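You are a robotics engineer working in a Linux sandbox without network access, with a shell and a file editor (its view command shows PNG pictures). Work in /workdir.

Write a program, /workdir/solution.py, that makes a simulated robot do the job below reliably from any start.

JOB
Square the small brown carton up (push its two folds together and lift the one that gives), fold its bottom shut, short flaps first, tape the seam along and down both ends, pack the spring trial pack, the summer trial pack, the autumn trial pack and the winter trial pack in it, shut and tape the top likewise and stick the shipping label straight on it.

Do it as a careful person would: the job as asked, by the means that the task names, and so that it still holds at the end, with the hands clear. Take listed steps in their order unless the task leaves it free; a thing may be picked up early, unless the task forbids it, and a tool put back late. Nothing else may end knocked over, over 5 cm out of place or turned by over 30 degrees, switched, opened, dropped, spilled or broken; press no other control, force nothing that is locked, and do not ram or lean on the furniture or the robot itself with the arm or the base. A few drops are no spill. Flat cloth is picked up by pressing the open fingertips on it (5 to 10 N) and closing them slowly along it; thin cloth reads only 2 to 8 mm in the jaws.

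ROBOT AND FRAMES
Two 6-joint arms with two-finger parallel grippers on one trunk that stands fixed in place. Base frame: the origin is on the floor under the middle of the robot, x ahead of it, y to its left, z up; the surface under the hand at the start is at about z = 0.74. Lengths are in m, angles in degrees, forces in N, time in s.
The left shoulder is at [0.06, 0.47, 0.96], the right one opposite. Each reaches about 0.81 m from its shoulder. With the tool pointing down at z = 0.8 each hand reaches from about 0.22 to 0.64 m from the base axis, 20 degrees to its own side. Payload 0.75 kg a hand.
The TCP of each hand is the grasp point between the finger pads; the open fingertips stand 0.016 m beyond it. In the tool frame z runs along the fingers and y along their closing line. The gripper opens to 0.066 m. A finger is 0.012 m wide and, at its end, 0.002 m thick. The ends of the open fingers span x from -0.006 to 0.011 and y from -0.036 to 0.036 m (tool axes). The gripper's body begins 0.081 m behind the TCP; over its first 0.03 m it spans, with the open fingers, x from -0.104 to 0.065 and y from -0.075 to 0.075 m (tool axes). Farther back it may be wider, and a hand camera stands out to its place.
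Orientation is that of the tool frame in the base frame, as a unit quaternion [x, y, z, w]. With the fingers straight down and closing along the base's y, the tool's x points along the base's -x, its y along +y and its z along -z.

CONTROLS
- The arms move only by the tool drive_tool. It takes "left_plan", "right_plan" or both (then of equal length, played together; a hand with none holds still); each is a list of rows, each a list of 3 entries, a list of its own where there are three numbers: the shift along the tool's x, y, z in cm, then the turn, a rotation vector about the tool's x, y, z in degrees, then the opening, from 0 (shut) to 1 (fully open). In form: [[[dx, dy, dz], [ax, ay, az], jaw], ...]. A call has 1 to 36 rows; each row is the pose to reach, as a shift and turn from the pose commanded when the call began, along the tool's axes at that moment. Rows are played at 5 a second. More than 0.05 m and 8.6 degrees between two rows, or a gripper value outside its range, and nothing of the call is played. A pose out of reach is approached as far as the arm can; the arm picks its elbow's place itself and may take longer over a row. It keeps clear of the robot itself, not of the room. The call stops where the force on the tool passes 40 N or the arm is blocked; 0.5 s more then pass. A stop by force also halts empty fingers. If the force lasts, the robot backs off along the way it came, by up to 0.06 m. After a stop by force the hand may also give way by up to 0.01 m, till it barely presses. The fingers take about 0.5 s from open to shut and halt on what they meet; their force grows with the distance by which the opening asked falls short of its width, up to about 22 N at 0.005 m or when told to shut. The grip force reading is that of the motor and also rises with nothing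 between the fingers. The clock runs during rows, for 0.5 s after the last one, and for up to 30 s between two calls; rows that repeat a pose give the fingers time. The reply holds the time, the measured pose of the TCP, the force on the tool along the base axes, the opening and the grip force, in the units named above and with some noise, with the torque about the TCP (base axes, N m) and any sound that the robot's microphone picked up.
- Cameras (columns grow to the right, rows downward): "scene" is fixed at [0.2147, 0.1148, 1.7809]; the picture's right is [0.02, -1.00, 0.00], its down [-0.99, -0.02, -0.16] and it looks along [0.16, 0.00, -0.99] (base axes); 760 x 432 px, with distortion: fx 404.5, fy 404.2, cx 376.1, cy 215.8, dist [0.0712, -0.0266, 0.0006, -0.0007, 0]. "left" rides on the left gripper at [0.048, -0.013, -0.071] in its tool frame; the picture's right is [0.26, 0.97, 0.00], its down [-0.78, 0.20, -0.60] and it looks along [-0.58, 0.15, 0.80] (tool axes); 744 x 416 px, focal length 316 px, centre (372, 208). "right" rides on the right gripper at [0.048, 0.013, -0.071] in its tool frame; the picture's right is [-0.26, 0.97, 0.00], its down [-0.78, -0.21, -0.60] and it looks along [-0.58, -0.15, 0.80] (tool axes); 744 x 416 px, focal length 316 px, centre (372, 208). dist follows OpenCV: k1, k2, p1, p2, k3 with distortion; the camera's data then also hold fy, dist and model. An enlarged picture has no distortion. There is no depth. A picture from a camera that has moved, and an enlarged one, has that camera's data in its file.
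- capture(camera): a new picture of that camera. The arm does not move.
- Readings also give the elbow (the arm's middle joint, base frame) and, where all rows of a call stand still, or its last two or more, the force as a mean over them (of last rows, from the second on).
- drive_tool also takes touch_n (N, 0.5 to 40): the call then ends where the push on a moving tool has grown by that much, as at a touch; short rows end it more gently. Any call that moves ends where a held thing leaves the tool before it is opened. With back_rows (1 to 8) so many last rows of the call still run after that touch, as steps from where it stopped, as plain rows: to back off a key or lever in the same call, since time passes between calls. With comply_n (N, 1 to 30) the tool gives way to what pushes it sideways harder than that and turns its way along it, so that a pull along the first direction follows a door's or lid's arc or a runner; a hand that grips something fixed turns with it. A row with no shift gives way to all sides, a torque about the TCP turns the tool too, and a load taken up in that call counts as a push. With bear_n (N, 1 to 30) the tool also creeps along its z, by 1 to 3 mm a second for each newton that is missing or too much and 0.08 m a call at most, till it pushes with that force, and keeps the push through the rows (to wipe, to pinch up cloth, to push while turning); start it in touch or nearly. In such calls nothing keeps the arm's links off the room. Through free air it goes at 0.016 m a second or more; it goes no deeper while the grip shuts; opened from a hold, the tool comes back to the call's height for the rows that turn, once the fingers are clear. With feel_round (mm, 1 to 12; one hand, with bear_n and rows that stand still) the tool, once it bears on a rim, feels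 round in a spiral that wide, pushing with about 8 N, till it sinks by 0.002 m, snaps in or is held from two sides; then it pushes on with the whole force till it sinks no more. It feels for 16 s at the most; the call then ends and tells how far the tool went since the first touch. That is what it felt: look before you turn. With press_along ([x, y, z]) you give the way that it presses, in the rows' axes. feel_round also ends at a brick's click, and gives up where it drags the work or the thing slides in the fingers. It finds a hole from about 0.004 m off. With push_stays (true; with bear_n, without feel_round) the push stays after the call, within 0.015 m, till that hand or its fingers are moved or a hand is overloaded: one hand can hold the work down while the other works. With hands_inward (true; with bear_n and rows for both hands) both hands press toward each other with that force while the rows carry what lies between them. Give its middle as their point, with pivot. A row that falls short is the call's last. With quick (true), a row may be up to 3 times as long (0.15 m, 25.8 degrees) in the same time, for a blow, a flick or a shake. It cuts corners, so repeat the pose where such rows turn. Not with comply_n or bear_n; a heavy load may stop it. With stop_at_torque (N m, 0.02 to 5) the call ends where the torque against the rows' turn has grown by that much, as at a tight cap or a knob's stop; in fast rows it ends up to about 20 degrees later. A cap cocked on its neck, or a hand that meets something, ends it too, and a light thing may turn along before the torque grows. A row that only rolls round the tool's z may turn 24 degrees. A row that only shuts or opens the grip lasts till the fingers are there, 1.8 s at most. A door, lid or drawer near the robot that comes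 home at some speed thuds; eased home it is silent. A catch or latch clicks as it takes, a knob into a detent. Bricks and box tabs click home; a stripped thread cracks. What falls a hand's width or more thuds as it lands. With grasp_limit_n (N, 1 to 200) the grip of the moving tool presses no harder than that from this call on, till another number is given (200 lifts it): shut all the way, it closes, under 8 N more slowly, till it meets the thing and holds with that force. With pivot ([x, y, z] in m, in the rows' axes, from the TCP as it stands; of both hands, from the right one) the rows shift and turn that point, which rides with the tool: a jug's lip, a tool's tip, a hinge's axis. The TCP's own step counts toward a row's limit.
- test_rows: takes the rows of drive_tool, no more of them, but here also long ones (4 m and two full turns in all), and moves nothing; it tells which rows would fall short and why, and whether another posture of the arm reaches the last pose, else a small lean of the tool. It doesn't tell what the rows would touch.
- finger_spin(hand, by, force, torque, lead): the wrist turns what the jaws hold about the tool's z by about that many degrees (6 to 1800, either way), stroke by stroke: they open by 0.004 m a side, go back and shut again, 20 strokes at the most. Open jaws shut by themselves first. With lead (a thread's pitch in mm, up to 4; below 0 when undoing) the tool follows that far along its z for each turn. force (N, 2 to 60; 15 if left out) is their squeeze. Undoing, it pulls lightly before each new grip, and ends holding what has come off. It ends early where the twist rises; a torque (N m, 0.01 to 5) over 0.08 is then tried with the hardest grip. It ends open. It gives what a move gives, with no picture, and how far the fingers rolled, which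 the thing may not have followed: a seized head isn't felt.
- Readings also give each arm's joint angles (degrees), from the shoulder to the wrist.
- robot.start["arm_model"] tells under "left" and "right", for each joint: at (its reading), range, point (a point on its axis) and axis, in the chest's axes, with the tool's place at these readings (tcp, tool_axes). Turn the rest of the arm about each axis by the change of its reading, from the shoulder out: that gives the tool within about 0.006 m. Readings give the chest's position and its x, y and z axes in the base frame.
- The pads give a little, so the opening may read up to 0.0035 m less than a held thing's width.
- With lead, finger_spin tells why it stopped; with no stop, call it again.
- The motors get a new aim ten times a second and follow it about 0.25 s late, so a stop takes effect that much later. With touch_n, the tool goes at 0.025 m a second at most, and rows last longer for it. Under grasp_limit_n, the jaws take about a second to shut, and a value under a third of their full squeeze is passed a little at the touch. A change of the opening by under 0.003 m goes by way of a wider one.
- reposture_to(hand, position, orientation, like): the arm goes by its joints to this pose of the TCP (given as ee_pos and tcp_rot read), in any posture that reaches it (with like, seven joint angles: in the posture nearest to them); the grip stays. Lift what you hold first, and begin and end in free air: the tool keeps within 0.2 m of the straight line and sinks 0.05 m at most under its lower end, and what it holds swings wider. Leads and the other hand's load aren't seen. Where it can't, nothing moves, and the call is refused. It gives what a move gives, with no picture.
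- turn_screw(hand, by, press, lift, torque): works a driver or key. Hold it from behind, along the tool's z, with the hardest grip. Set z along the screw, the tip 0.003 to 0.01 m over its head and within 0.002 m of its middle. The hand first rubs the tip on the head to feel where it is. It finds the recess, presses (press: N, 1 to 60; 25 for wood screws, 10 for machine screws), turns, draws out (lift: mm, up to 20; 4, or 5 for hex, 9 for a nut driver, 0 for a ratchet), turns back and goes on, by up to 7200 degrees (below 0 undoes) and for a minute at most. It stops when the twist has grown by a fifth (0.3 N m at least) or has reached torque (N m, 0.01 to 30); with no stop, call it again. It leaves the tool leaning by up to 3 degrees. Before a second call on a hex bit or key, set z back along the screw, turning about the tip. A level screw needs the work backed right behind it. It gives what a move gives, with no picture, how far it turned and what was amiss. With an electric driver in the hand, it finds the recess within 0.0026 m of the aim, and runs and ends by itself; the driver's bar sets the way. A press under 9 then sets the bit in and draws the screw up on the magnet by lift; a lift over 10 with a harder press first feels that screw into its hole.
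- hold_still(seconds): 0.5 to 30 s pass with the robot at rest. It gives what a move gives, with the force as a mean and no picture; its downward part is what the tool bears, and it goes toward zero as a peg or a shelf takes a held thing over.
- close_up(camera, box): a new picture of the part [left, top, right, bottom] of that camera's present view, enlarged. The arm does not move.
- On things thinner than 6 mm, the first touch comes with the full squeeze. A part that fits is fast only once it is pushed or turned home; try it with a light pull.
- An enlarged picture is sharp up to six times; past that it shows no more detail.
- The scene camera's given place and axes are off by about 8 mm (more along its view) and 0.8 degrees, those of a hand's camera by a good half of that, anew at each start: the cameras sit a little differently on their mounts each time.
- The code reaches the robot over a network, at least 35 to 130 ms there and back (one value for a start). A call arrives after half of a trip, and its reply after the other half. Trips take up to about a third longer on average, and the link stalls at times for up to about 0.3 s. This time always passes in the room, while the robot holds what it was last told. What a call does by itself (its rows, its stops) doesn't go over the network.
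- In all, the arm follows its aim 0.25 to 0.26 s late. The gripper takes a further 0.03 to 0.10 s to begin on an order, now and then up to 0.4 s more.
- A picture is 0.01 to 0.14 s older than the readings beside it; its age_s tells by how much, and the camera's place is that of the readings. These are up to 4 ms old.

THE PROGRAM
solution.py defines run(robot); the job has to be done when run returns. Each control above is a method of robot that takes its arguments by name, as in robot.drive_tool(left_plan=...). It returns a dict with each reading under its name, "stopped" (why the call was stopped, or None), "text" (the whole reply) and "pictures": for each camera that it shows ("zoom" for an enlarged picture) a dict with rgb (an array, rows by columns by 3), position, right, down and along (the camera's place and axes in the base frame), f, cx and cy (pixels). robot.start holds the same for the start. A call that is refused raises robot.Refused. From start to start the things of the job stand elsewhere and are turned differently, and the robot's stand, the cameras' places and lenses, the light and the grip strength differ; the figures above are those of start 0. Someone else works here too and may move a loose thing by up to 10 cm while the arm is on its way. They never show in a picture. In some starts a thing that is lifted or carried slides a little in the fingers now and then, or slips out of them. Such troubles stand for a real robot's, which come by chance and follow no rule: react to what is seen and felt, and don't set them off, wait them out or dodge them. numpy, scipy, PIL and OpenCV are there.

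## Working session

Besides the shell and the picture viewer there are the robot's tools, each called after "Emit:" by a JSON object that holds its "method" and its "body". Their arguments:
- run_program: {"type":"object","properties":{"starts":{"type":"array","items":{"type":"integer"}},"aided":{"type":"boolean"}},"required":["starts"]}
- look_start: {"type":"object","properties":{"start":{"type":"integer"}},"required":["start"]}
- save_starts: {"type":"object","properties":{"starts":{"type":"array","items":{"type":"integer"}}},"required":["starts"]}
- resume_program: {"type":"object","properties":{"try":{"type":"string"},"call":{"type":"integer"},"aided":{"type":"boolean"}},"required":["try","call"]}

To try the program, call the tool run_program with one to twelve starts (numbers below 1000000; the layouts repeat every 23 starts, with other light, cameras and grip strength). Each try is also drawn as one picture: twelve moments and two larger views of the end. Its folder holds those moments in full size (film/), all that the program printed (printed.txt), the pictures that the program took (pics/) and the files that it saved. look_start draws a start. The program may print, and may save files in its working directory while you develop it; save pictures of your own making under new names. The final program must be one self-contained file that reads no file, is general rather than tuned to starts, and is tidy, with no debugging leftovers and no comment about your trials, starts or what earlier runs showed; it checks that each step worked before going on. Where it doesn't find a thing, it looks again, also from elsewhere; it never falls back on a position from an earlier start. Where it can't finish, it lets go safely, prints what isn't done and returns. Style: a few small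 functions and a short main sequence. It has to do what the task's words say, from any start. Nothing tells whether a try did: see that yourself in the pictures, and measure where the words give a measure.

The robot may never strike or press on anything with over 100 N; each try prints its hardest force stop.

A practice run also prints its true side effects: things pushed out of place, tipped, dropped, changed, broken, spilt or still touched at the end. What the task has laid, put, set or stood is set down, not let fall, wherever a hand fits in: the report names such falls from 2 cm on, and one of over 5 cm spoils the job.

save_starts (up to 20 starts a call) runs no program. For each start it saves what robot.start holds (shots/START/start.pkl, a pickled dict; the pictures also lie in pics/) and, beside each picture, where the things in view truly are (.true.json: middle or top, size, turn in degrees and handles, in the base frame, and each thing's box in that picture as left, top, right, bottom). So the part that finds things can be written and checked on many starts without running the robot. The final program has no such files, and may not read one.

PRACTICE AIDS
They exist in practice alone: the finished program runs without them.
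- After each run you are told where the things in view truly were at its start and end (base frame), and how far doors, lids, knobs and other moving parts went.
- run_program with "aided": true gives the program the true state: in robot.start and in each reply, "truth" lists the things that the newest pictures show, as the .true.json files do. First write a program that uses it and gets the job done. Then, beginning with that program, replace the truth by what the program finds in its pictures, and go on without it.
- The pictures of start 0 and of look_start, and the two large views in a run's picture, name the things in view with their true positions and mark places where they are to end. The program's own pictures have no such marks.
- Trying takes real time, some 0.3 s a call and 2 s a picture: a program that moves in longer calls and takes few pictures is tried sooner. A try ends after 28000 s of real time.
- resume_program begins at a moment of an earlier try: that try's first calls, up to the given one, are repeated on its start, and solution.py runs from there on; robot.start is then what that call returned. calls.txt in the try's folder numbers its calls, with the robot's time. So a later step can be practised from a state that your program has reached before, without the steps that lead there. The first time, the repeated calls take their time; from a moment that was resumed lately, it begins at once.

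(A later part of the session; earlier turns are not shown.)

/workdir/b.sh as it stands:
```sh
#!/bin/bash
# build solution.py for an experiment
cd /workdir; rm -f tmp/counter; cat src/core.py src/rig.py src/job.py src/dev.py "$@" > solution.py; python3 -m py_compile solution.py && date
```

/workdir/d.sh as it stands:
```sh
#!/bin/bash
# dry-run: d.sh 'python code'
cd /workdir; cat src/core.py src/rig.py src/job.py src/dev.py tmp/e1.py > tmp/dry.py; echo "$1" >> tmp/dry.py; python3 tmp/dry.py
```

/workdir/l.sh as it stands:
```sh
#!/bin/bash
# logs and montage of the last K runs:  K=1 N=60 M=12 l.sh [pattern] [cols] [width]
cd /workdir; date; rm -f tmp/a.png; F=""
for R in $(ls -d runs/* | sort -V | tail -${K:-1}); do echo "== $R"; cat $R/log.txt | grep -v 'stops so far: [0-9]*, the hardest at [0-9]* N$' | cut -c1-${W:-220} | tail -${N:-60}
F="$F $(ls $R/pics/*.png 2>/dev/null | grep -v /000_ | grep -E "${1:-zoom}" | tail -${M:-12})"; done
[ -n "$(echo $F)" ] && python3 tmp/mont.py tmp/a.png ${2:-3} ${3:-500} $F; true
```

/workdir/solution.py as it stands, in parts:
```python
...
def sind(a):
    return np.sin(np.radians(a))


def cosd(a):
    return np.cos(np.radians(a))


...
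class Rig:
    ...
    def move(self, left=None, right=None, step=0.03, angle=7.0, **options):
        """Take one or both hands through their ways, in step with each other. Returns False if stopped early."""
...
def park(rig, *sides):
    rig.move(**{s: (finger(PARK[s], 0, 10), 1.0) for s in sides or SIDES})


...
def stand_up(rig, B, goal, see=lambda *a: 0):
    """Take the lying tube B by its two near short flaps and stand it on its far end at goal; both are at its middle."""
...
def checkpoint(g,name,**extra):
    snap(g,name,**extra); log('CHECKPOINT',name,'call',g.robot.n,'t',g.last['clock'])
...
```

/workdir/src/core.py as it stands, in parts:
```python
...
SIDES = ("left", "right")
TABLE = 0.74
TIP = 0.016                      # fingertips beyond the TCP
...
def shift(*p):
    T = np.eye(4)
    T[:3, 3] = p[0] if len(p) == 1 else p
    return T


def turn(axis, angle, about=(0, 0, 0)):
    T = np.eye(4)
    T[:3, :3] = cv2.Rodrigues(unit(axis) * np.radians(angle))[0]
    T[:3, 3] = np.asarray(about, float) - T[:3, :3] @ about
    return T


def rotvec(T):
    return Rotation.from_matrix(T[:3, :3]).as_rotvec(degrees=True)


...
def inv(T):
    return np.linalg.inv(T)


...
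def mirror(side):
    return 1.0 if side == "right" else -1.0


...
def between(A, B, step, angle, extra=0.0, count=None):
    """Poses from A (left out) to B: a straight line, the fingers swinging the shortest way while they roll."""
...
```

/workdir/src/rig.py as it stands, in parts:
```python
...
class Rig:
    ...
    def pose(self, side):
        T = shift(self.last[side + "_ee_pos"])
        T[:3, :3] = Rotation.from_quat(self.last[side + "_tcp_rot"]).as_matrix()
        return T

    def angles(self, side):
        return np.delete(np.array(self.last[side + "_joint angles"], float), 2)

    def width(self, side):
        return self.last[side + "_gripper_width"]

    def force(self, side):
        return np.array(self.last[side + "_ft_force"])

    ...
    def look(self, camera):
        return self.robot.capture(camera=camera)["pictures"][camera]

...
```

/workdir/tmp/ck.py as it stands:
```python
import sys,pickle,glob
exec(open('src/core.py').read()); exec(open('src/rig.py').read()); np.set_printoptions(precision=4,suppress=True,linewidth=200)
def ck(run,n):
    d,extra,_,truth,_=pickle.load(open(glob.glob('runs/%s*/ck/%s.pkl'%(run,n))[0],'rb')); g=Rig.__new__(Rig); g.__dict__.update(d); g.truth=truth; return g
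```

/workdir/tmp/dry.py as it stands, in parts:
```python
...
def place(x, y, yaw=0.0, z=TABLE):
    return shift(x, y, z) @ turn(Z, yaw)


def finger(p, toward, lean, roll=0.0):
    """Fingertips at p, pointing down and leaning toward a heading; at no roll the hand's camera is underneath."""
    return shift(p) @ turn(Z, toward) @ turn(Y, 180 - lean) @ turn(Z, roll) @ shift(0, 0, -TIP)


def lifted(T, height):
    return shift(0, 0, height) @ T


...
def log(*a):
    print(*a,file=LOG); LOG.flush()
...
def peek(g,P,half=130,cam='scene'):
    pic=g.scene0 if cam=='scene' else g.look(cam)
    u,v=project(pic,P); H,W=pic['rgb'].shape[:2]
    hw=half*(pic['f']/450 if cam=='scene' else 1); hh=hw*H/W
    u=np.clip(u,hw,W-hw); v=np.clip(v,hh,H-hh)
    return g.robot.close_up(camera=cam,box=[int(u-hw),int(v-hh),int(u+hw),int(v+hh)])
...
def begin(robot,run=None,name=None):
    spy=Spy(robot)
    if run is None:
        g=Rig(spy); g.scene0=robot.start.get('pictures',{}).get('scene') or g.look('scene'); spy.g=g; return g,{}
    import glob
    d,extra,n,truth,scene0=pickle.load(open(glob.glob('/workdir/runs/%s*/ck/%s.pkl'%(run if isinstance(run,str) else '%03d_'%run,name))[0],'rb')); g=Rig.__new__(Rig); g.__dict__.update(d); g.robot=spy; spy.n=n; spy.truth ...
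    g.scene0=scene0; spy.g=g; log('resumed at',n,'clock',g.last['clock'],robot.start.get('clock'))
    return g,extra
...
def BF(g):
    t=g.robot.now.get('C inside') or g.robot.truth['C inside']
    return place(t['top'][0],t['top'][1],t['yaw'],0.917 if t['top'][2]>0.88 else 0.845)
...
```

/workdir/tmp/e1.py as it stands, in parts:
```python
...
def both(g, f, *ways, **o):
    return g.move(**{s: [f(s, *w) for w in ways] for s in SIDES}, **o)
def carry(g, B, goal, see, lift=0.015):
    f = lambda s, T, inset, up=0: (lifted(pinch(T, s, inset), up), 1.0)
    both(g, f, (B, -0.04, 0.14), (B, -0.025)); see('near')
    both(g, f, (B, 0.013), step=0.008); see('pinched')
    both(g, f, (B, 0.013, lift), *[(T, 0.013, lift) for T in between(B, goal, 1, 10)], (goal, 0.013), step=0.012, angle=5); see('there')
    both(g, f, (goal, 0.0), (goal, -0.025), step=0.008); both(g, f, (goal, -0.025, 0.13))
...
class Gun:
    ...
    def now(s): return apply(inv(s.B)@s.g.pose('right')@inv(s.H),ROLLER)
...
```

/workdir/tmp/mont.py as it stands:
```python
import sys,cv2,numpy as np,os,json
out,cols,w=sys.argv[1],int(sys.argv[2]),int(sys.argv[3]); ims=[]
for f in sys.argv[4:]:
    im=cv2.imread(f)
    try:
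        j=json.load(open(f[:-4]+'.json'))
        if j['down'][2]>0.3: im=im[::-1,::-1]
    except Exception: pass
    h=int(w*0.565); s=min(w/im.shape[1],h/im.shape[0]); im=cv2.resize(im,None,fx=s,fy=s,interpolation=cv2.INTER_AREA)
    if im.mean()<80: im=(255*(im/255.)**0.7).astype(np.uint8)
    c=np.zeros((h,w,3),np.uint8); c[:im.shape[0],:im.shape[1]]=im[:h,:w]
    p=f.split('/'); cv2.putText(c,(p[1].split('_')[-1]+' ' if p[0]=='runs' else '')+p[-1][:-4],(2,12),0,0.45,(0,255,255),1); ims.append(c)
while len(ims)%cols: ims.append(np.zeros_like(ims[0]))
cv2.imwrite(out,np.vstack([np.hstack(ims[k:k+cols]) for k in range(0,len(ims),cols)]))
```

View /workdir/tmp/a.png

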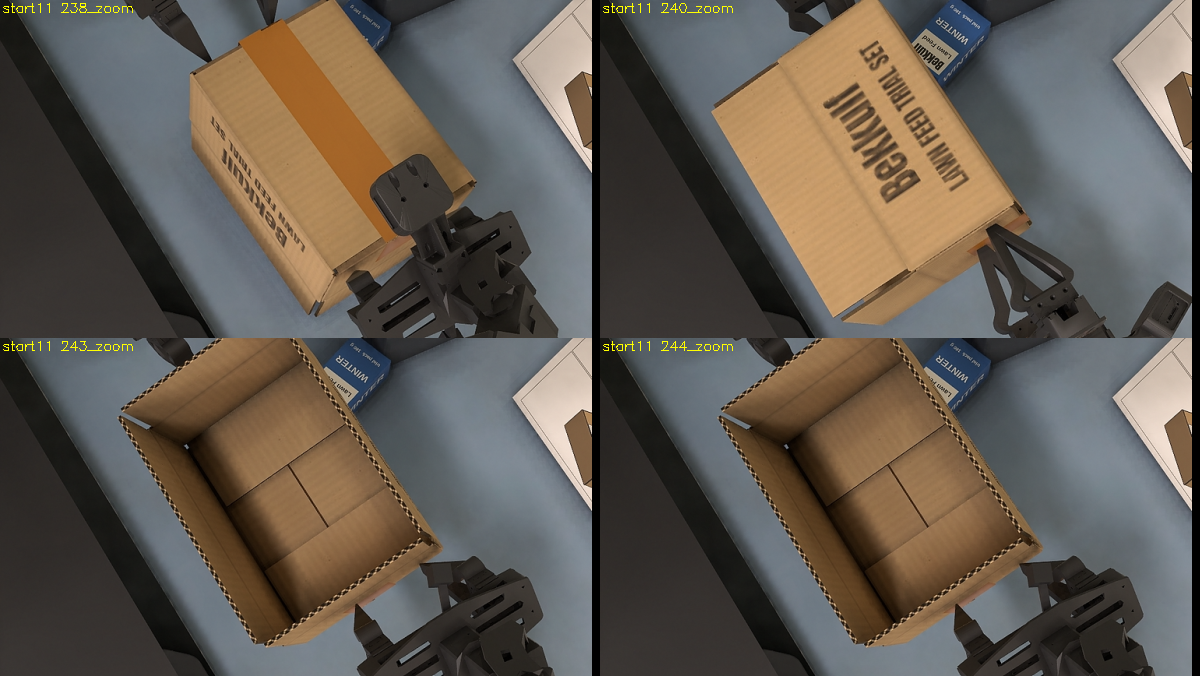

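View /workdir/start0/pics/000_scene.png

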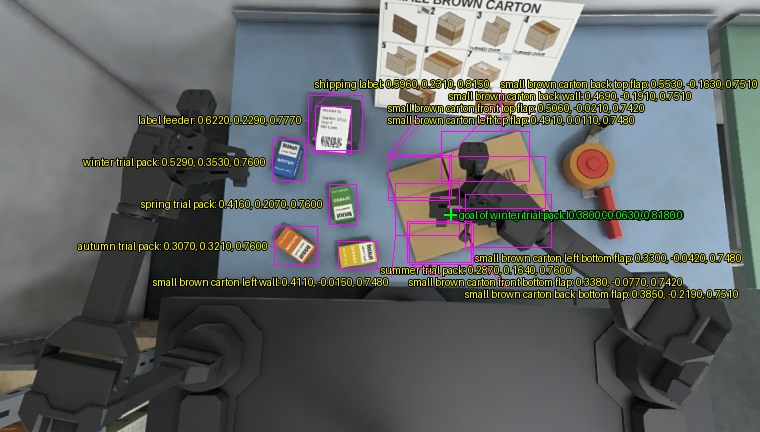

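```bash
cd /workdir; cat > tmp/k.py <<'E'
exec(open('tmp/ck.py').read())
for n in (190,192,194,196,198):
    g=ck('045',n); t=g.truth['C inside']; c=g.truth['C']
    print(n,{k:v for k,v in t.items() if k in('top','centre','yaw','tilt','size')},c['centre'],c.get('mass'))
    for s in SIDES:
        P=g.pose(s)@shift(0,0,TIP);A=g.aim[s]@shift(0,0,TIP)
        print('   ',s,P[:3,3],A[:3,3],rotvec(P@inv(A)).round(1),g.force(s),g.angles(s).round(0),g.width(s))
print(g.truth['C'])
print([ (k) for k in g.truth])
E
python3 tmp/k.py
```

```text
190 {'top': [0.369, -0.122, 0.911], 'size': [0.208, 0.138], 'yaw': -40.0} [0.319, -0.181, 0.866] None
    left [ 0.2663 -0.0363  0.8645] [ 0.2629 -0.033   0.859 ] [-1.  -1.5 -0. ] [-0.1 -1.3  2.2] [ 76.  26.  99. -49.  30.  74.] 0.0659
    right [ 0.4735 -0.2122  0.8569] [ 0.4751 -0.211   0.859 ] [-0.3  0.4 -0.2] [-0.3 -0.1  1.6] [  19.   47.   62.   32.   93. -125.] 0.0658
192 {'top': [0.372, -0.13, 0.913], 'size': [0.208, 0.138], 'yaw': -39.0} [0.323, -0.189, 0.868] None
    left [ 0.2772 -0.0681  0.853 ] [ 0.2997 -0.0638  0.859 ] [ 1. -1. -3.] [-11.5  13.7   1.5] [ 75.  32.  90. -41.  32.  62.] 0.0658
    right [ 0.4551 -0.2096  0.8418] [ 0.4383 -0.1802  0.859 ] [-1.  -0.1 -2. ] [15.8 -5.  -1.6] [  20.   44.   71.   32.   87. -126.] 0.0658
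194 {'top': [0.386, -0.005, 0.921], 'size': [0.208, 0.138], 'yaw': -88.0} [0.306, -0.007, 0.883] None
    left [0.3649 0.1119 0.9096] [0.35   0.0905 0.926 ] [ 2.  -1.5 -0.1] [-1.2 15.9 -2.4] [ 38.  12. 109.  42.  42. -81.] 0.0657
    right [ 0.3725 -0.1191  0.9044] [ 0.35   -0.0905  0.926 ] [-2.7 -0.3 -0.7] [  5.7 -13.1  -1.7] [ 36.  14. 108.  42.  44. -80.] 0.0658
196 {'top': [0.412, 0.0, 0.905], 'size': [0.208, 0.138], 'yaw': -91.0} [0.348, 0.0, 0.966] None
    left [0.383  0.1137 0.9212] [0.35   0.0905 0.926 ] [-0.1 -0.8  4.4] [ 3.2 16.4 -4.4] [ 25.  30. 123. 116.  78. -67.] 0.0657
    right [ 0.3788 -0.116   0.917 ] [ 0.35   -0.0905  0.926 ] [-0.4  1.1 -4.3] [  2.5 -16.   -0.8] [ 25.  30. 124. 116.  78. -66.] 0.0657
198 {'top': [0.364, -0.001, 0.873], 'size': [0.208, 0.138], 'yaw': -91.0} [0.424, -0.007, 0.938] None
    left [0.3716 0.1161 0.9191] [0.35   0.0905 0.926 ] [ 0.8 -3.5  0.8] [-5.  21.6  0.8] [ 34.  11. 114.  58.  40.  82.] 0.0657
    right [ 0.3745 -0.1255  0.91  ] [ 0.35   -0.0905  0.926 ] [-2.4 -1.4 -2.2] [ -1.9 -22.3  -0.4] [ 33.  12. 114.  56.  41.  85.] 0.0655
{'name': 'small brown carton', 'centre': [0.424, -0.007, 0.938], 'size': [0.22, 0.101, 0.004], 'yaw': -91.0, 'tilt': 108, 'foot_top_z': [0.881, 0.995]}
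['C', 'spring trial pack', 'C inside', 'summer trial pack', 'autumn trial pack', 'winter trial pack', 'shipping label', 'C left wall', 'C left bottom flap', 'C front bottom flap', 'C left top flap', 'C front top flap', 'C back wall', 'C back bottom flap', 'C back top flap', 'label feeder', 'red tape gun', 'C right bottom flap', 'C right wall', 'C right top flap', 'leaflet']
```

```bash
cd /workdir; cat tmp/tape.py > tmp/e1.py; cat >> tmp/e1.py <<'E'
def run(robot):
    g,x=begin(robot,'043','done'); g.look('scene'); B=BF(g); M=B@shift(0,0,-0.058)
    def f(s,T,t,inset=0.023,up=0,lean=38): return lifted(T@turn(X,-t)@finger([mirror(s)*(0.1135-inset),0,0],90+90*mirror(s),lean),up),1.0
    def see(tag):
        peek(g,[0.36,-0.1,0.85],130); t=g.robot.now['C inside']
        log(tag,'t',g.last['clock'],t['top'],g.robot.now['C']['tilt'],[(g.pose(s)@shift(0,0,TIP))[2,3].round(4) for s in SIDES],g.force('left'),g.force('right'))
    try:
        both(g,f,(M,0,-0.03,0.12),(M,0,-0.025))
        for inset in (0.023,0.034):
            both(g,f,(M,0,inset),step=0.008); see('pinched')
            both(g,f,(M,0,inset,0.05),step=0.02); see('lifted')
            g.last=g.robot.hold_still(seconds=2); see('held')
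            both(g,f,(M,0,inset,0.02),(M,0,-0.01,0.02),(M,0,-0.01),step=0.01); see('released')
        both(g,f,(M,0,0.008),step=0.008)
        both(g,f,*[(M,0,0.008)]*8,(M,0,0.008,0.05),step=0.02,hands_inward=True,bear_n=20); see('inward'); log(g.last['text'])
        g.last=g.robot.hold_still(seconds=2); see('held')
    except Failed as e: log('FAILED',e); see('failed')
E
./b.sh tmp/e1.py
```

```text
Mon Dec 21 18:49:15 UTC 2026
```

Emit:
{"method": "resume_program", "body": {"try": "043_start11", "call": 188, "aided": true}}

```text
start 11: the program ran to its end; ended at 347 s after 23 calls; force stops 0; side effects: trial carton right is still touched; trial carton left is still touched; picture: runs/046_start11/film.png
truly, at the start (base frame, m): small brown carton middle [0.387, -0.12, 0.742], turned -88.0 degrees; spring trial pack middle [0.31, 0.357, 0.76], turned -109.0 degrees; small brown carton inside top [0.343, -0.122, 0.818], turned -88.0 degrees; summer trial pack middle [0.29, 0.193, 0.76], turned 73.0 degrees; autumn trial pack middle [0.442, 0.344, 0.76], turned 149.0 degrees; winter trial pack middle [0.438, 0.142, 0.76], turned 128.0 degrees; shipping label middle [0.575, 0.172, 0.815], turned -97.0 degrees; small brown carton left wall middle [0.386, -0.085, 0.748], turned to 2.0 degrees (shut 90.0, open 0.0); small brown carton left bottom flap middle [0.301, -0.088, 0.748], turned to 0.0 degrees (shut 90.0, open 0.0); small brown carton front bottom flap middle [0.298, -0.123, 0.742], turned to 0.0 degrees (shut 90.0, open 0.0); small brown carton left top flap middle [0.471, -0.083, 0.748], turned to 0.0 degrees (shut 90.0, open 0.0); small brown carton front top flap middle [0.476, -0.118, 0.742], turned to 0.0 degrees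 (shut 90.0, open 0.0); small brown carton back wall middle [0.392, -0.27, 0.751], turned to 178.0 degrees (shut 90.0, open 0.0); small brown carton back bottom flap middle [0.303, -0.273, 0.751], turned to 0.0 degrees (shut 90.0, open 0.0); small brown carton back top flap middle [0.48, -0.267, 0.751], turned to 0.0 degrees (shut 90.0, open 0.0); label feeder middle [0.601, 0.168, 0.777], turned -97.0 degrees
truly, at the end (base frame, m): small brown carton middle [0.321, -0.197, 0.905], turned -40.0 degrees; spring trial pack middle [0.31, 0.357, 0.76], turned -109.0 degrees; small brown carton inside top [0.374, -0.13, 0.932], turned -40.0 degrees; summer trial pack middle [0.571, 0.409, 0.76], turned 91.0 degrees; autumn trial pack middle [0.442, 0.344, 0.76], turned 149.0 degrees; winter trial pack middle [0.495, 0.117, 0.76], turned 107.0 degrees; shipping label middle [0.575, 0.172, 0.815], turned -97.0 degrees; small brown carton right wall middle [0.457, -0.212, 0.897], turned to 89.1 degrees (shut 90.0, open 0.0); small brown carton left wall middle [0.285, -0.069, 0.88], turned to 89.1 degrees (shut 90.0, open 0.0); small brown carton right bottom flap middle [0.432, -0.177, 0.94], turned to 89.7 degrees (shut 90.0, open 0.0); small brown carton left bottom flap middle [0.318, -0.084, 0.928], turned to 89.7 degrees (shut 90.0, open 0.0); small brown carton right top flap middle [0.449, -0.231, 0.815], turned to -0.0 degrees (shut 90.0, open 0.0); small brown carton left top flap middle [0.279, -0.088, 0.797], turned to 0.3 degrees (shut 90.0, open 0.0); small brown carton front bottom flap middle [0.35, -0.157, 0.946], turned to 89.6 degrees (shut 90.0, open 0.0); small brown carton back bottom flap middle [0.401, -0.102, 0.929], turned to 90.0 degrees (shut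 90.0, open 0.0); small brown carton back wall middle [0.421, -0.085, 0.871], turned to 90.9 degrees (shut 90.0, open 0.0)
truly, parts that move: small brown carton left wall turns from 90 (shut) to 0 (open) degrees: 2 at the start, 2 to 89.2 on the way, 89.1 at the end; small brown carton left bottom flap turns from 90 (shut) to 0 (open) degrees: 0 at the start, 0 to 89.9 on the way, 89.7 at the end; small brown carton front bottom flap turns from 90 (shut) to 0 (open) degrees: 0 at the start, 0 to 89.6 on the way, 89.6 at the end; small brown carton left top flap turns from 90 (shut) to 0 (open) degrees: 0 at the start, 0 to 0.3 on the way, 0.3 at the end; small brown carton front top flap turns from 90 (shut) to 0 (open) degrees: 0 at the start, 0 to 2.1 on the way, 2.1 at the end; small brown carton back wall turns from 90 (shut) to 0 (open) degrees: 178 at the start, 90.8 to 178 on the way, 90.9 at the end; small brown carton back bottom flap turns from 90 (shut) to 0 (open) degrees: 0 at the start, 0 to 90.3 on the way, 90 at the end; small brown carton back top flap turns from 90 (shut) to 0 (open) degrees: 0 at the start, 0 to 0 on the way, 0 at the end
```

```bash
cd /workdir; W=330 ./l.sh
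```

```text
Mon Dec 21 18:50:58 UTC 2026
== runs/046_start11
resumed at 188 clock 316.3 316.3
pinched t 324.3 [0.372, -0.13, 0.913] 90 [np.float64(0.8529), np.float64(0.8417)] [-11.4  13.6   1.5] [15.8 -5.  -1.7]
lifted t 325.6 [0.373, -0.128, 0.914] 93 [np.float64(0.8864), np.float64(0.8865)] [-6.9  6.  -3.5] [ 8.  -5.4 -3.1]
held t 328.2 [0.373, -0.128, 0.915] 93 [np.float64(0.8877), np.float64(0.8877)] [-7.7  6.6 -3. ] [10.  -6.1 -2.6]
released t 331.1 [0.368, -0.127, 0.911] 90 [np.float64(0.8644), np.float64(0.8566)] [-0.5 -2.   2. ] [-0.1 -0.2  1.7]
pinched t 333.0 [0.371, -0.138, 0.912] 90 [np.float64(0.8493), np.float64(0.8428)] [-15.8  18.2   1.5] [19.1 -9.8 -1.7]
lifted t 334.3 [0.378, -0.126, 0.928] 105 [np.float64(0.88), np.float64(0.8869)] [-10.4   9.5  -3.7] [13.1 -8.7 -2.4]
held t 336.9 [0.379, -0.126, 0.928] 106 [np.float64(0.8814), np.float64(0.8885)] [-11.6   9.8  -3. ] [13.9 -9.  -2.7]
released t 340.0 [0.367, -0.128, 0.911] 90 [np.float64(0.8648), np.float64(0.856)] [ 0.6 -1.7  2.5] [ 0.6 -0.3  1. ]
inward t 344.1 [0.373, -0.13, 0.931] 102 [np.float64(0.8706), np.float64(0.8898)] [-13.7  11.8  -4.9] [ 14.1 -10.9  -1.6]
clock: 344.1
left_ee_pos: [0.2666, -0.0741, 0.8837]
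left_tcp_rot: [0.366, 0.88, -0.092, 0.288]
left_ft_force: [-13.7, 11.8, -4.9]
left_moment: [0.07, 0.1, -0.39]
left_gripper_width: 0.0659
left_finger_force: 0.1
left_joint angles: [75.8, 33.3, 0.0, 82.5, -32.1, 38.9, 51.4]
left_elbow: [0.1137, 0.2642, 1.1764]
right_ee_pos: [0.4631, -0.2228, 0.9027]
right_tcp_rot: [0.884, -0.35, -0.29, -0.115]
right_ft_force: [14.1, -10.9, -1.6]
right_moment: [-0.11, -0.19, 0.59]
right_gripper_width: 0.0657
right_finger_force: 0.0
right_joint angles: [18.8, 38.2, 0.0, 70.3, 31.4, 90.4, -123.2]
right_elbow: [0.2798, -0.393, 1.1567]
left joints allow a turn about the tool's z of: [220.0, -120.0]
right joints allow a turn about the tool's z of: [290.0, -50.0]
chest position: [-0.0, 0.0, 0.96]
chest axes: [[1.0, 0.0, 0.0], [0.0, 1.0, 0.0], [0.0, 0.0, 1.0]]
held t 346.8 [0.374, -0.13, 0.932] 103 [np.float64(0.8723), np.float64(0.8909)] [-15.2  12.   -5.5] [ 15.6 -12.1  -1.3]
```

```bash
cd /workdir; cat tmp/tape.py > tmp/e1.py; cat >> tmp/e1.py <<'E'
def run(robot):
    g,x=begin(robot,'043','done'); g.look('scene'); B=BF(g); M=B@shift(0,-0.045,-0.06)
    def f(s,T,t,inset=0.023,lean=52): return T@turn(X,-t)@finger([mirror(s)*(0.1135-inset),0,0],90+90*mirror(s),lean),0.0
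    def see(tag):
        peek(g,[0.36,-0.05,0.85],130); t=g.robot.now['C']
        log(tag,'t',g.last['clock'],t['centre'],t['yaw'],t['tilt'],[(g.pose(s)@shift(0,0,TIP))[:3,3] for s in SIDES],g.force('left'),g.force('right'))
    try:
        both(g,f,(lifted(M,0.12),0,-0.03),(M,0,-0.02))
        both(g,f,(M,0,0.02),step=0.008); see('pinched')
        both(g,f,(lifted(M,0.03),0,0.02),step=0.01); see('lifted')
        N=place(0.40,-0.02,-90,TABLE+0.185)
        both(g,f,*[(T,0,0.02) for T in between(lifted(M,0.03),N,1,10)],step=0.012); see('high')
        both(g,f,(N,45,0.02,70),step=0.012); see('45')
        both(g,f,(N,90,0.02,90),step=0.012); see('90')
        both(g,f,(lifted(N,-0.06),90,0.02,90),step=0.01); see('down')
        both(g,f,(lifted(N,-0.06),90,-0.02,90),step=0.01); see('released')
    except Failed as e: log('FAILED',e); see('failed')
E
./b.sh tmp/e1.py
```

```text
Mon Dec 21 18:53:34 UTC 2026
```

Emit:
{"method": "resume_program", "body": {"try": "043_start11", "call": 188, "aided": true}}

```text
start 11: the program ran to its end; ended at 329 s after 8 calls; force stops 0; side effects: trial carton right is still touched; trial carton left is still touched; picture: runs/047_start11/film.png
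truly, at the start (base frame, m): small brown carton middle [0.387, -0.12, 0.742], turned -88.0 degrees; spring trial pack middle [0.31, 0.357, 0.76], turned -109.0 degrees; small brown carton inside top [0.343, -0.122, 0.818], turned -88.0 degrees; summer trial pack middle [0.29, 0.193, 0.76], turned 73.0 degrees; autumn trial pack middle [0.442, 0.344, 0.76], turned 149.0 degrees; winter trial pack middle [0.438, 0.142, 0.76], turned 128.0 degrees; shipping label middle [0.575, 0.172, 0.815], turned -97.0 degrees; small brown carton left wall middle [0.386, -0.085, 0.748], turned to 2.0 degrees (shut 90.0, open 0.0); small brown carton left bottom flap middle [0.301, -0.088, 0.748], turned to 0.0 degrees (shut 90.0, open 0.0); small brown carton front bottom flap middle [0.298, -0.123, 0.742], turned to 0.0 degrees (shut 90.0, open 0.0); small brown carton left top flap middle [0.471, -0.083, 0.748], turned to 0.0 degrees (shut 90.0, open 0.0); small brown carton front top flap middle [0.476, -0.118, 0.742], turned to 0.0 degrees (shut 90.0, open 0.0); small brown carton back wall middle [0.392, -0.27, 0.751], turned to 178.0 degrees (shut 90.0, open 0.0); small brown carton back bottom flap middle [0.303, -0.273, 0.751], turned to 0.0 degrees (shut 90.0, open 0.0); small brown carton back top flap middle [0.48, -0.267, 0.751], turned to 0.0 degrees (shut 90.0, open 0.0); label feeder middle [0.601, 0.168, 0.777], turned -97.0 degrees
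truly, at the end (base frame, m): small brown carton middle [0.349, -0.125, 0.91], turned -57.0 degrees; spring trial pack middle [0.31, 0.357, 0.76], turned -109.0 degrees; small brown carton inside top [0.421, -0.077, 0.932], turned -57.0 degrees; summer trial pack middle [0.571, 0.409, 0.76], turned 91.0 degrees; autumn trial pack middle [0.442, 0.344, 0.76], turned 149.0 degrees; winter trial pack middle [0.495, 0.117, 0.76], turned 107.0 degrees; shipping label middle [0.575, 0.172, 0.815], turned -97.0 degrees; small brown carton left wall middle [0.351, 0.007, 0.883], turned to 89.2 degrees (shut 90.0, open 0.0); small brown carton right wall middle [0.473, -0.18, 0.895], turned to 89.1 degrees (shut 90.0, open 0.0); small brown carton left bottom flap middle [0.381, -0.016, 0.93], turned to 89.9 degrees (shut 90.0, open 0.0); small brown carton right top flap middle [0.456, -0.197, 0.814], turned to -0.0 degrees (shut 90.0, open 0.0); small brown carton right bottom flap middle [0.462, -0.138, 0.938], turned to 89.9 degrees (shut 90.0, open 0.0); small brown carton left top flap middle [0.334, -0.01, 0.801], turned to 0.3 degrees (shut 90.0, open 0.0); small brown carton front bottom flap middle [0.391, -0.095, 0.949], turned to 89.6 degrees (shut 90.0, open 0.0); small brown carton front top flap middle [0.332, -0.142, 0.825], turned to 1.4 degrees (shut 90.0, open 0.0); small brown carton back bottom flap middle [0.454, -0.057, 0.927], turned to 90.2 degrees (shut 90.0, open 0.0)
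truly, parts that move: small brown carton left wall turns from 90 (shut) to 0 (open) degrees: 2 at the start, 2 to 89.2 on the way, 89.2 at the end; small brown carton left bottom flap turns from 90 (shut) to 0 (open) degrees: 0 at the start, 0 to 89.9 on the way, 89.9 at the end; small brown carton front bottom flap turns from 90 (shut) to 0 (open) degrees: 0 at the start, 0 to 89.6 on the way, 89.6 at the end; small brown carton left top flap turns from 90 (shut) to 0 (open) degrees: 0 at the start, 0 to 0.3 on the way, 0.3 at the end; small brown carton front top flap turns from 90 (shut) to 0 (open) degrees: 0 at the start, 0 to 2.4 on the way, 1.4 at the end; small brown carton back wall turns from 90 (shut) to 0 (open) degrees: 178 at the start, 90.9 to 178 on the way, 90.9 at the end; small brown carton back bottom flap turns from 90 (shut) to 0 (open) degrees: 0 at the start, 0 to 90.3 on the way, 90.2 at the end; small brown carton back top flap turns from 90 (shut) to 0 (open) degrees: 0 at the start, 0 to 0 on the way, 0 at the end
```

```bash
cd /workdir; W=330 ./l.sh zoom 4 400
```

```text
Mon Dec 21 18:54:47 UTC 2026
== runs/047_start11
resumed at 188 clock 316.3 316.3
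pinched t 324.3 [0.316, -0.195, 0.866] -37.0 90 [array([ 0.2487, -0.1019,  0.8568]), array([ 0.4241, -0.2412,  0.8409])] [-8.9 14.   4.3] [14.6 -5.3 -2.9]
lifted t 325.7 [0.313, -0.19, 0.884] -37.0 94 [array([ 0.2467, -0.0985,  0.8629]), array([ 0.4221, -0.2384,  0.868 ])] [-6.1  4.1 -4.4] [ 6.7 -5.1 -2.6]
  #195 drive_tool:  | left hand out of reach, approached as far as the arm can: row 11 (row 11: the arm can't take that pose from this posture; short by 0.008 m and 2.0 degrees)
FAILED a pose is out of reach
failed t 328.6 [0.349, -0.125, 0.91] -57.0 106 [array([ 0.315 , -0.0189,  0.8892]), array([ 0.4313, -0.2117,  0.8881])] [-3.7  3.9 -3.2] [11.4 -9.  -1.5]
```

View /workdir/tmp/a.png

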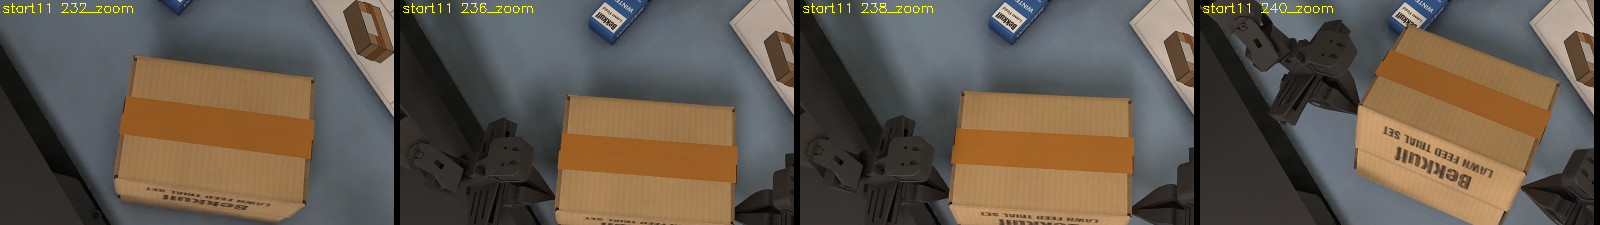

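```bash
cd /workdir; cat > tmp/flip.py <<'E'
def lay_down(g,B,goal,see):
    """goal: frame of the lying box's middle"""
    M=B@shift(0,-0.045,-0.06)
    def f(s,T,t,inset=0.02,lean=80): return T@turn(X,-t)@finger([mirror(s)*(0.1135-inset),0,0],90+90*mirror(s),np.interp(t,[0,90],[lean,90])),0.0
    both(g,f,(lifted(M,0.1),0,-0.04,50),(lifted(M,0.01),0,-0.02))
    both(g,f,(lifted(M,0.01),0),step=0.008); see('pinched')
    N=goal@shift(0,0,0.045)
    ways=[]
    for t,T in zip(range(10,91,10),between(M,N,1,1,count=9)):
        T=T@shift(0,0.06*sind(2*t),0); T[2,3]=TABLE+0.018+0.167*cosd(max(0,47-t)); ways.append((T,t))
    both(g,f,*ways,step=0.025,angle=6); see('turned')
    both(g,f,(N,90),None and 0 or (N,90),step=0.008); see('down')
    both(g,f,(N,90,0),(N,90,-0.025),step=0.008); see('released')
    g.move(**{s:[(lifted(f(s,N,90,-0.05)[0],0.08),1.0)] for s in SIDES})
def lying(g):
    c=g.robot.now['C']; n=g.robot.now['C inside']; return place(*c['centre'][:2],c['yaw'],TABLE+0.0785)
E
cat tmp/tape.py tmp/flip.py > tmp/e1.py; cat >> tmp/e1.py <<'E'
def run(robot):
    g,x=begin(robot,'043','done'); g.look('scene')
    def see(tag):
        peek(g,[0.38,-0.03,0.85],130); t=g.robot.now['C']
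        log(tag,'#',g.robot.n,t['centre'],t['yaw'],t['tilt'],[(g.pose(s)@shift(0,0,TIP))[:3,3] for s in SIDES],g.force('left'),g.force('right'))
    try:
        carry(g,BF(g),place(0.35,-0.02,-90,0.917),lambda t:0); see('carried'); checkpoint(g,'carried')
        lay_down(g,BF(g),place(0.42,-0.02,-90,TABLE+0.0785),see); see('lying'); checkpoint(g,'lying')
        stand_up(g,lying(g),place(0.36,-0.02,-90,TABLE+0.0505+0.007),see); park(g); see('upright'); checkpoint(g,'upright')
    except Failed as e: log('FAILED',e); see('failed')
E
grep -n "stand_up(" runs/028*/solution.py; ./d.sh "
g=dry(); s=lambda t:print(t)
carry(g,place(0.371,-0.12,-41,0.917),place(0.35,-0.02,-90,0.917),s)
lay_down(g,place(0.35,-0.02,-90,0.917),place(0.42,-0.02,-90,TABLE+0.0785),s)
stand_up(g,place(0.42,-0.02,-90,TABLE+0.0785),place(0.36,-0.02,-90,TABLE+0.0575),s); park(g)"
```

```text
404:def stand_up(rig, B, goal, see=lambda *a: 0):
580:    stand_up(g,B,goal,see); park(g); see('tumbled'); checkpoint(g,'up')
  dry t6  l m40 f5 e82 [ 80.  30.  91. -47.  47.  63.] r m28 f7 e59 [  16.   37.   77.   38.   78. -140.]
near
  dry t7  l m35 f2 e82 [ 77.  35.  82. -44.  48.  57.] r m33 f1 e79 [  20.   34.   84.   40.   74. -139.]
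pinched
  dry t12  l m36 f20 e81 [ 47.  15. 117.  50.  19. -92.] r m37 f6 e83 [  42.   11.  123.   58.   20. -104.]
there
  dry t13  l m55 f2 e99 [  43.   11.  123.   58.   20. -103.] r m50 f2 e99 [  37.    7.  128.   63.   23. -113.]
  dry t15  l m57 f11 e99 [ 43.  -2. 111.  27.  39. -69.] r m51 f11 e99 [ 37.  -7. 116.  31.  41. -76.]
  dry t17  l m10 f17 e99 [  30.   29.  134.  117.   72. -165.] r m8 f16 e99 [  23.   28.  138.  110.   75. -167.]
  dry t19  l m10 f1 e99 [  37.   31.  129.  122.   69. -163.] r m8 f1 e99 [  30.   29.  134.  117.   72. -165.]
pinched
  dry t23  l m21 f9 e99 [ 27.  36. 108. 112.  75. -57.] r m19 f9 e99 [ 21.  34. 112. 108.  78. -58.]
turned
  dry t25  l m24 f1 e99 [ 27.  46. 105. 114.  77. -64.] r m25 f1 e99 [ 21.  45. 109. 109.  81. -65.]
down
  dry t27  l m24 f1 e99 [ 21.  44. 109. 109.  81. -65.] r m26 f1 e99 [ 15.  43. 112. 104.  84. -67.]
released
  dry t28  l m30 f5 e99 [ 17.  30. 114. 104.  80. -56.] r m31 f5 e99 [ 11.  29. 117.  99.  84. -57.]
  LIMIT left -109.5 [0.2537 0.1058 0.9709] [  86.    7.  122.  284.   61. -239.]
  LIMIT left -106.3 [0.2753 0.1012 0.8691] [  83.   23.  124.  271.   56. -218.]
  LIMIT right -108.1 [ 0.2537 -0.1458  0.9709] [  86.    0.  130.  283.   61. -237.]
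  LIMIT right -104.3 [ 0.2753 -0.1412  0.8691] [  82.   18.  133.  267.   56. -213.]
  dry t32  l m-109 f22 e99 [  83.   23.  124.  271.   56. -218.] r m-108 f25 e99 [  82.   18.  133.  267.   56. -213.]
near
  LIMIT left -94.1 [0.3142 0.0929 0.843 ] [  77.   29.  120.  264.   53. -215.]
  LIMIT right -89.8 [ 0.3142 -0.1329  0.843 ] [  75.   25.  129.  259.   53. -209.]
  dry t34  l m-94 f2 e99 [  77.   29.  120.  264.   53. -215.] r m-90 f2 e99 [  75.   25.  129.  259.   53. -209.]
  LIMIT left -88.9 [0.3142 0.0929 0.843 ] [  77.   29.  120.  264.   53. -215.]
  LIMIT right -83.6 [ 0.3142 -0.1329  0.843 ] [  75.   25.  129.  259.   53. -209.]
  dry t34  l m-89 f0 e99 [  77.   29.  120.  264.   53. -215.] r m-84 f0 e99 [  75.   25.  129.  259.   53. -209.]
gripped
  LIMIT left -94.6 [0.3142 0.0929 0.8895] [  77.   21.  120.  270.   53. -225.]
  LIMIT left -120.2 [0.3128 0.0929 0.9212] [  72.   12.  116.  295.   43. -252.]
  LIMIT left -153.2 [0.3181 0.0929 0.9675] [  65.    7.  105.  328.   48. -286.]
  LIMIT left -175.9 [0.329  0.0929 1.0004] [  58.    9.   92.  351.   61. -306.]
  LIMIT left -190.7 [0.344  0.0929 1.0176] [  51.   16.   77.  366.   78. -316.]
  LIMIT left -202.0 [0.3615 0.0929 1.0179] [  44.   26.   62.  377.   93. -319.]
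  LIMIT left -212.5 [0.3795 0.0929 1.0013] [  39.   39.   47.  387.  108. -318.]
  LIMIT right -90.1 [ 0.3142 -0.1329  0.8895] [  75.   16.  129.  265.   52. -220.]
  LIMIT right -116.8 [ 0.3128 -0.1329  0.9212] [  70.    6.  124.  292.   41. -249.]
  LIMIT right -153.2 [ 0.3181 -0.1329  0.9675] [  63.    1.  113.  328.   45. -287.]
  LIMIT right -176.9 [ 0.329  -0.1329  1.0004] [  55.    3.  100.  352.   59. -310.]
  LIMIT right -191.3 [ 0.344  -0.1329  1.0176] [  47.   10.   86.  366.   75. -320.]
  LIMIT right -201.8 [ 0.3615 -0.1329  1.0179] [  41.   20.   72.  377.   91. -324.]
  LIMIT right -211.0 [ 0.3795 -0.1329  1.0013] [  36.   32.   59.  386.  105. -324.]
  dry t40  l m-212 f9 e47 [  39.   39.   47.  387.  108. -318.] r m-211 f10 e59 [  36.   32.   59.  386.  105. -324.]
turned
  LIMIT left -212.3 [0.3795 0.0929 0.9063] [  39.   41.   61.  386.   93. -326.]
  LIMIT right -210.8 [ 0.3795 -0.1329  0.9063] [  36.   36.   71.  385.   90. -331.]
  dry t43  l m-212 f2 e49 [  39.   41.   61.  386.   93. -326.] r m-211 f1 e60 [  36.   36.   71.  385.   90. -331.]
down
  LIMIT left -211.1 [0.3795 0.0929 0.9063] [  39.   41.   61.  386.   93. -326.]
  LIMIT right -210.1 [ 0.3795 -0.1329  0.9063] [  36.   36.   71.  385.   90. -331.]
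  dry t44  l m-211 f0 e61 [  39.   41.   61.  386.   93. -326.] r m-210 f0 e71 [  36.   36.   71.  385.   90. -331.]
  LIMIT left -209.2 [0.3692 0.105  0.9633] [  53.   21.   80.  352.   73. -215.]
  LIMIT right -209.7 [ 0.3748 -0.145   0.9633] [ 43.  25.  74. 367.  88. -48.]
  dry t49  l m-210 f3 e62 [  45.   29.   72.  371.   81. -273.] r m-210 f7 e71 [  39.   30.   73.  376.   89. -189.]
  dry t53  l m-195 f3 e73 [  53.   21.   80.  352.   73. -215.] r m-201 f7 e73 [ 43.  25.  74. 367.  88. -48.]
  LIMIT left -181.7 [0.2972 0.4    1.0658] [  19.  -27.  116.  357.   82. -341.]
  LIMIT right -190.7 [ 0.2972 -0.4     1.0658] [ 19. -27. 116. 357.  82.  19.]
  dry t56  l m-182 f11 e85 [  19.  -27.  116.  357.   82. -341.] r m-191 f6 e79 [ 19. -27. 116. 357.  82.  19.]
```

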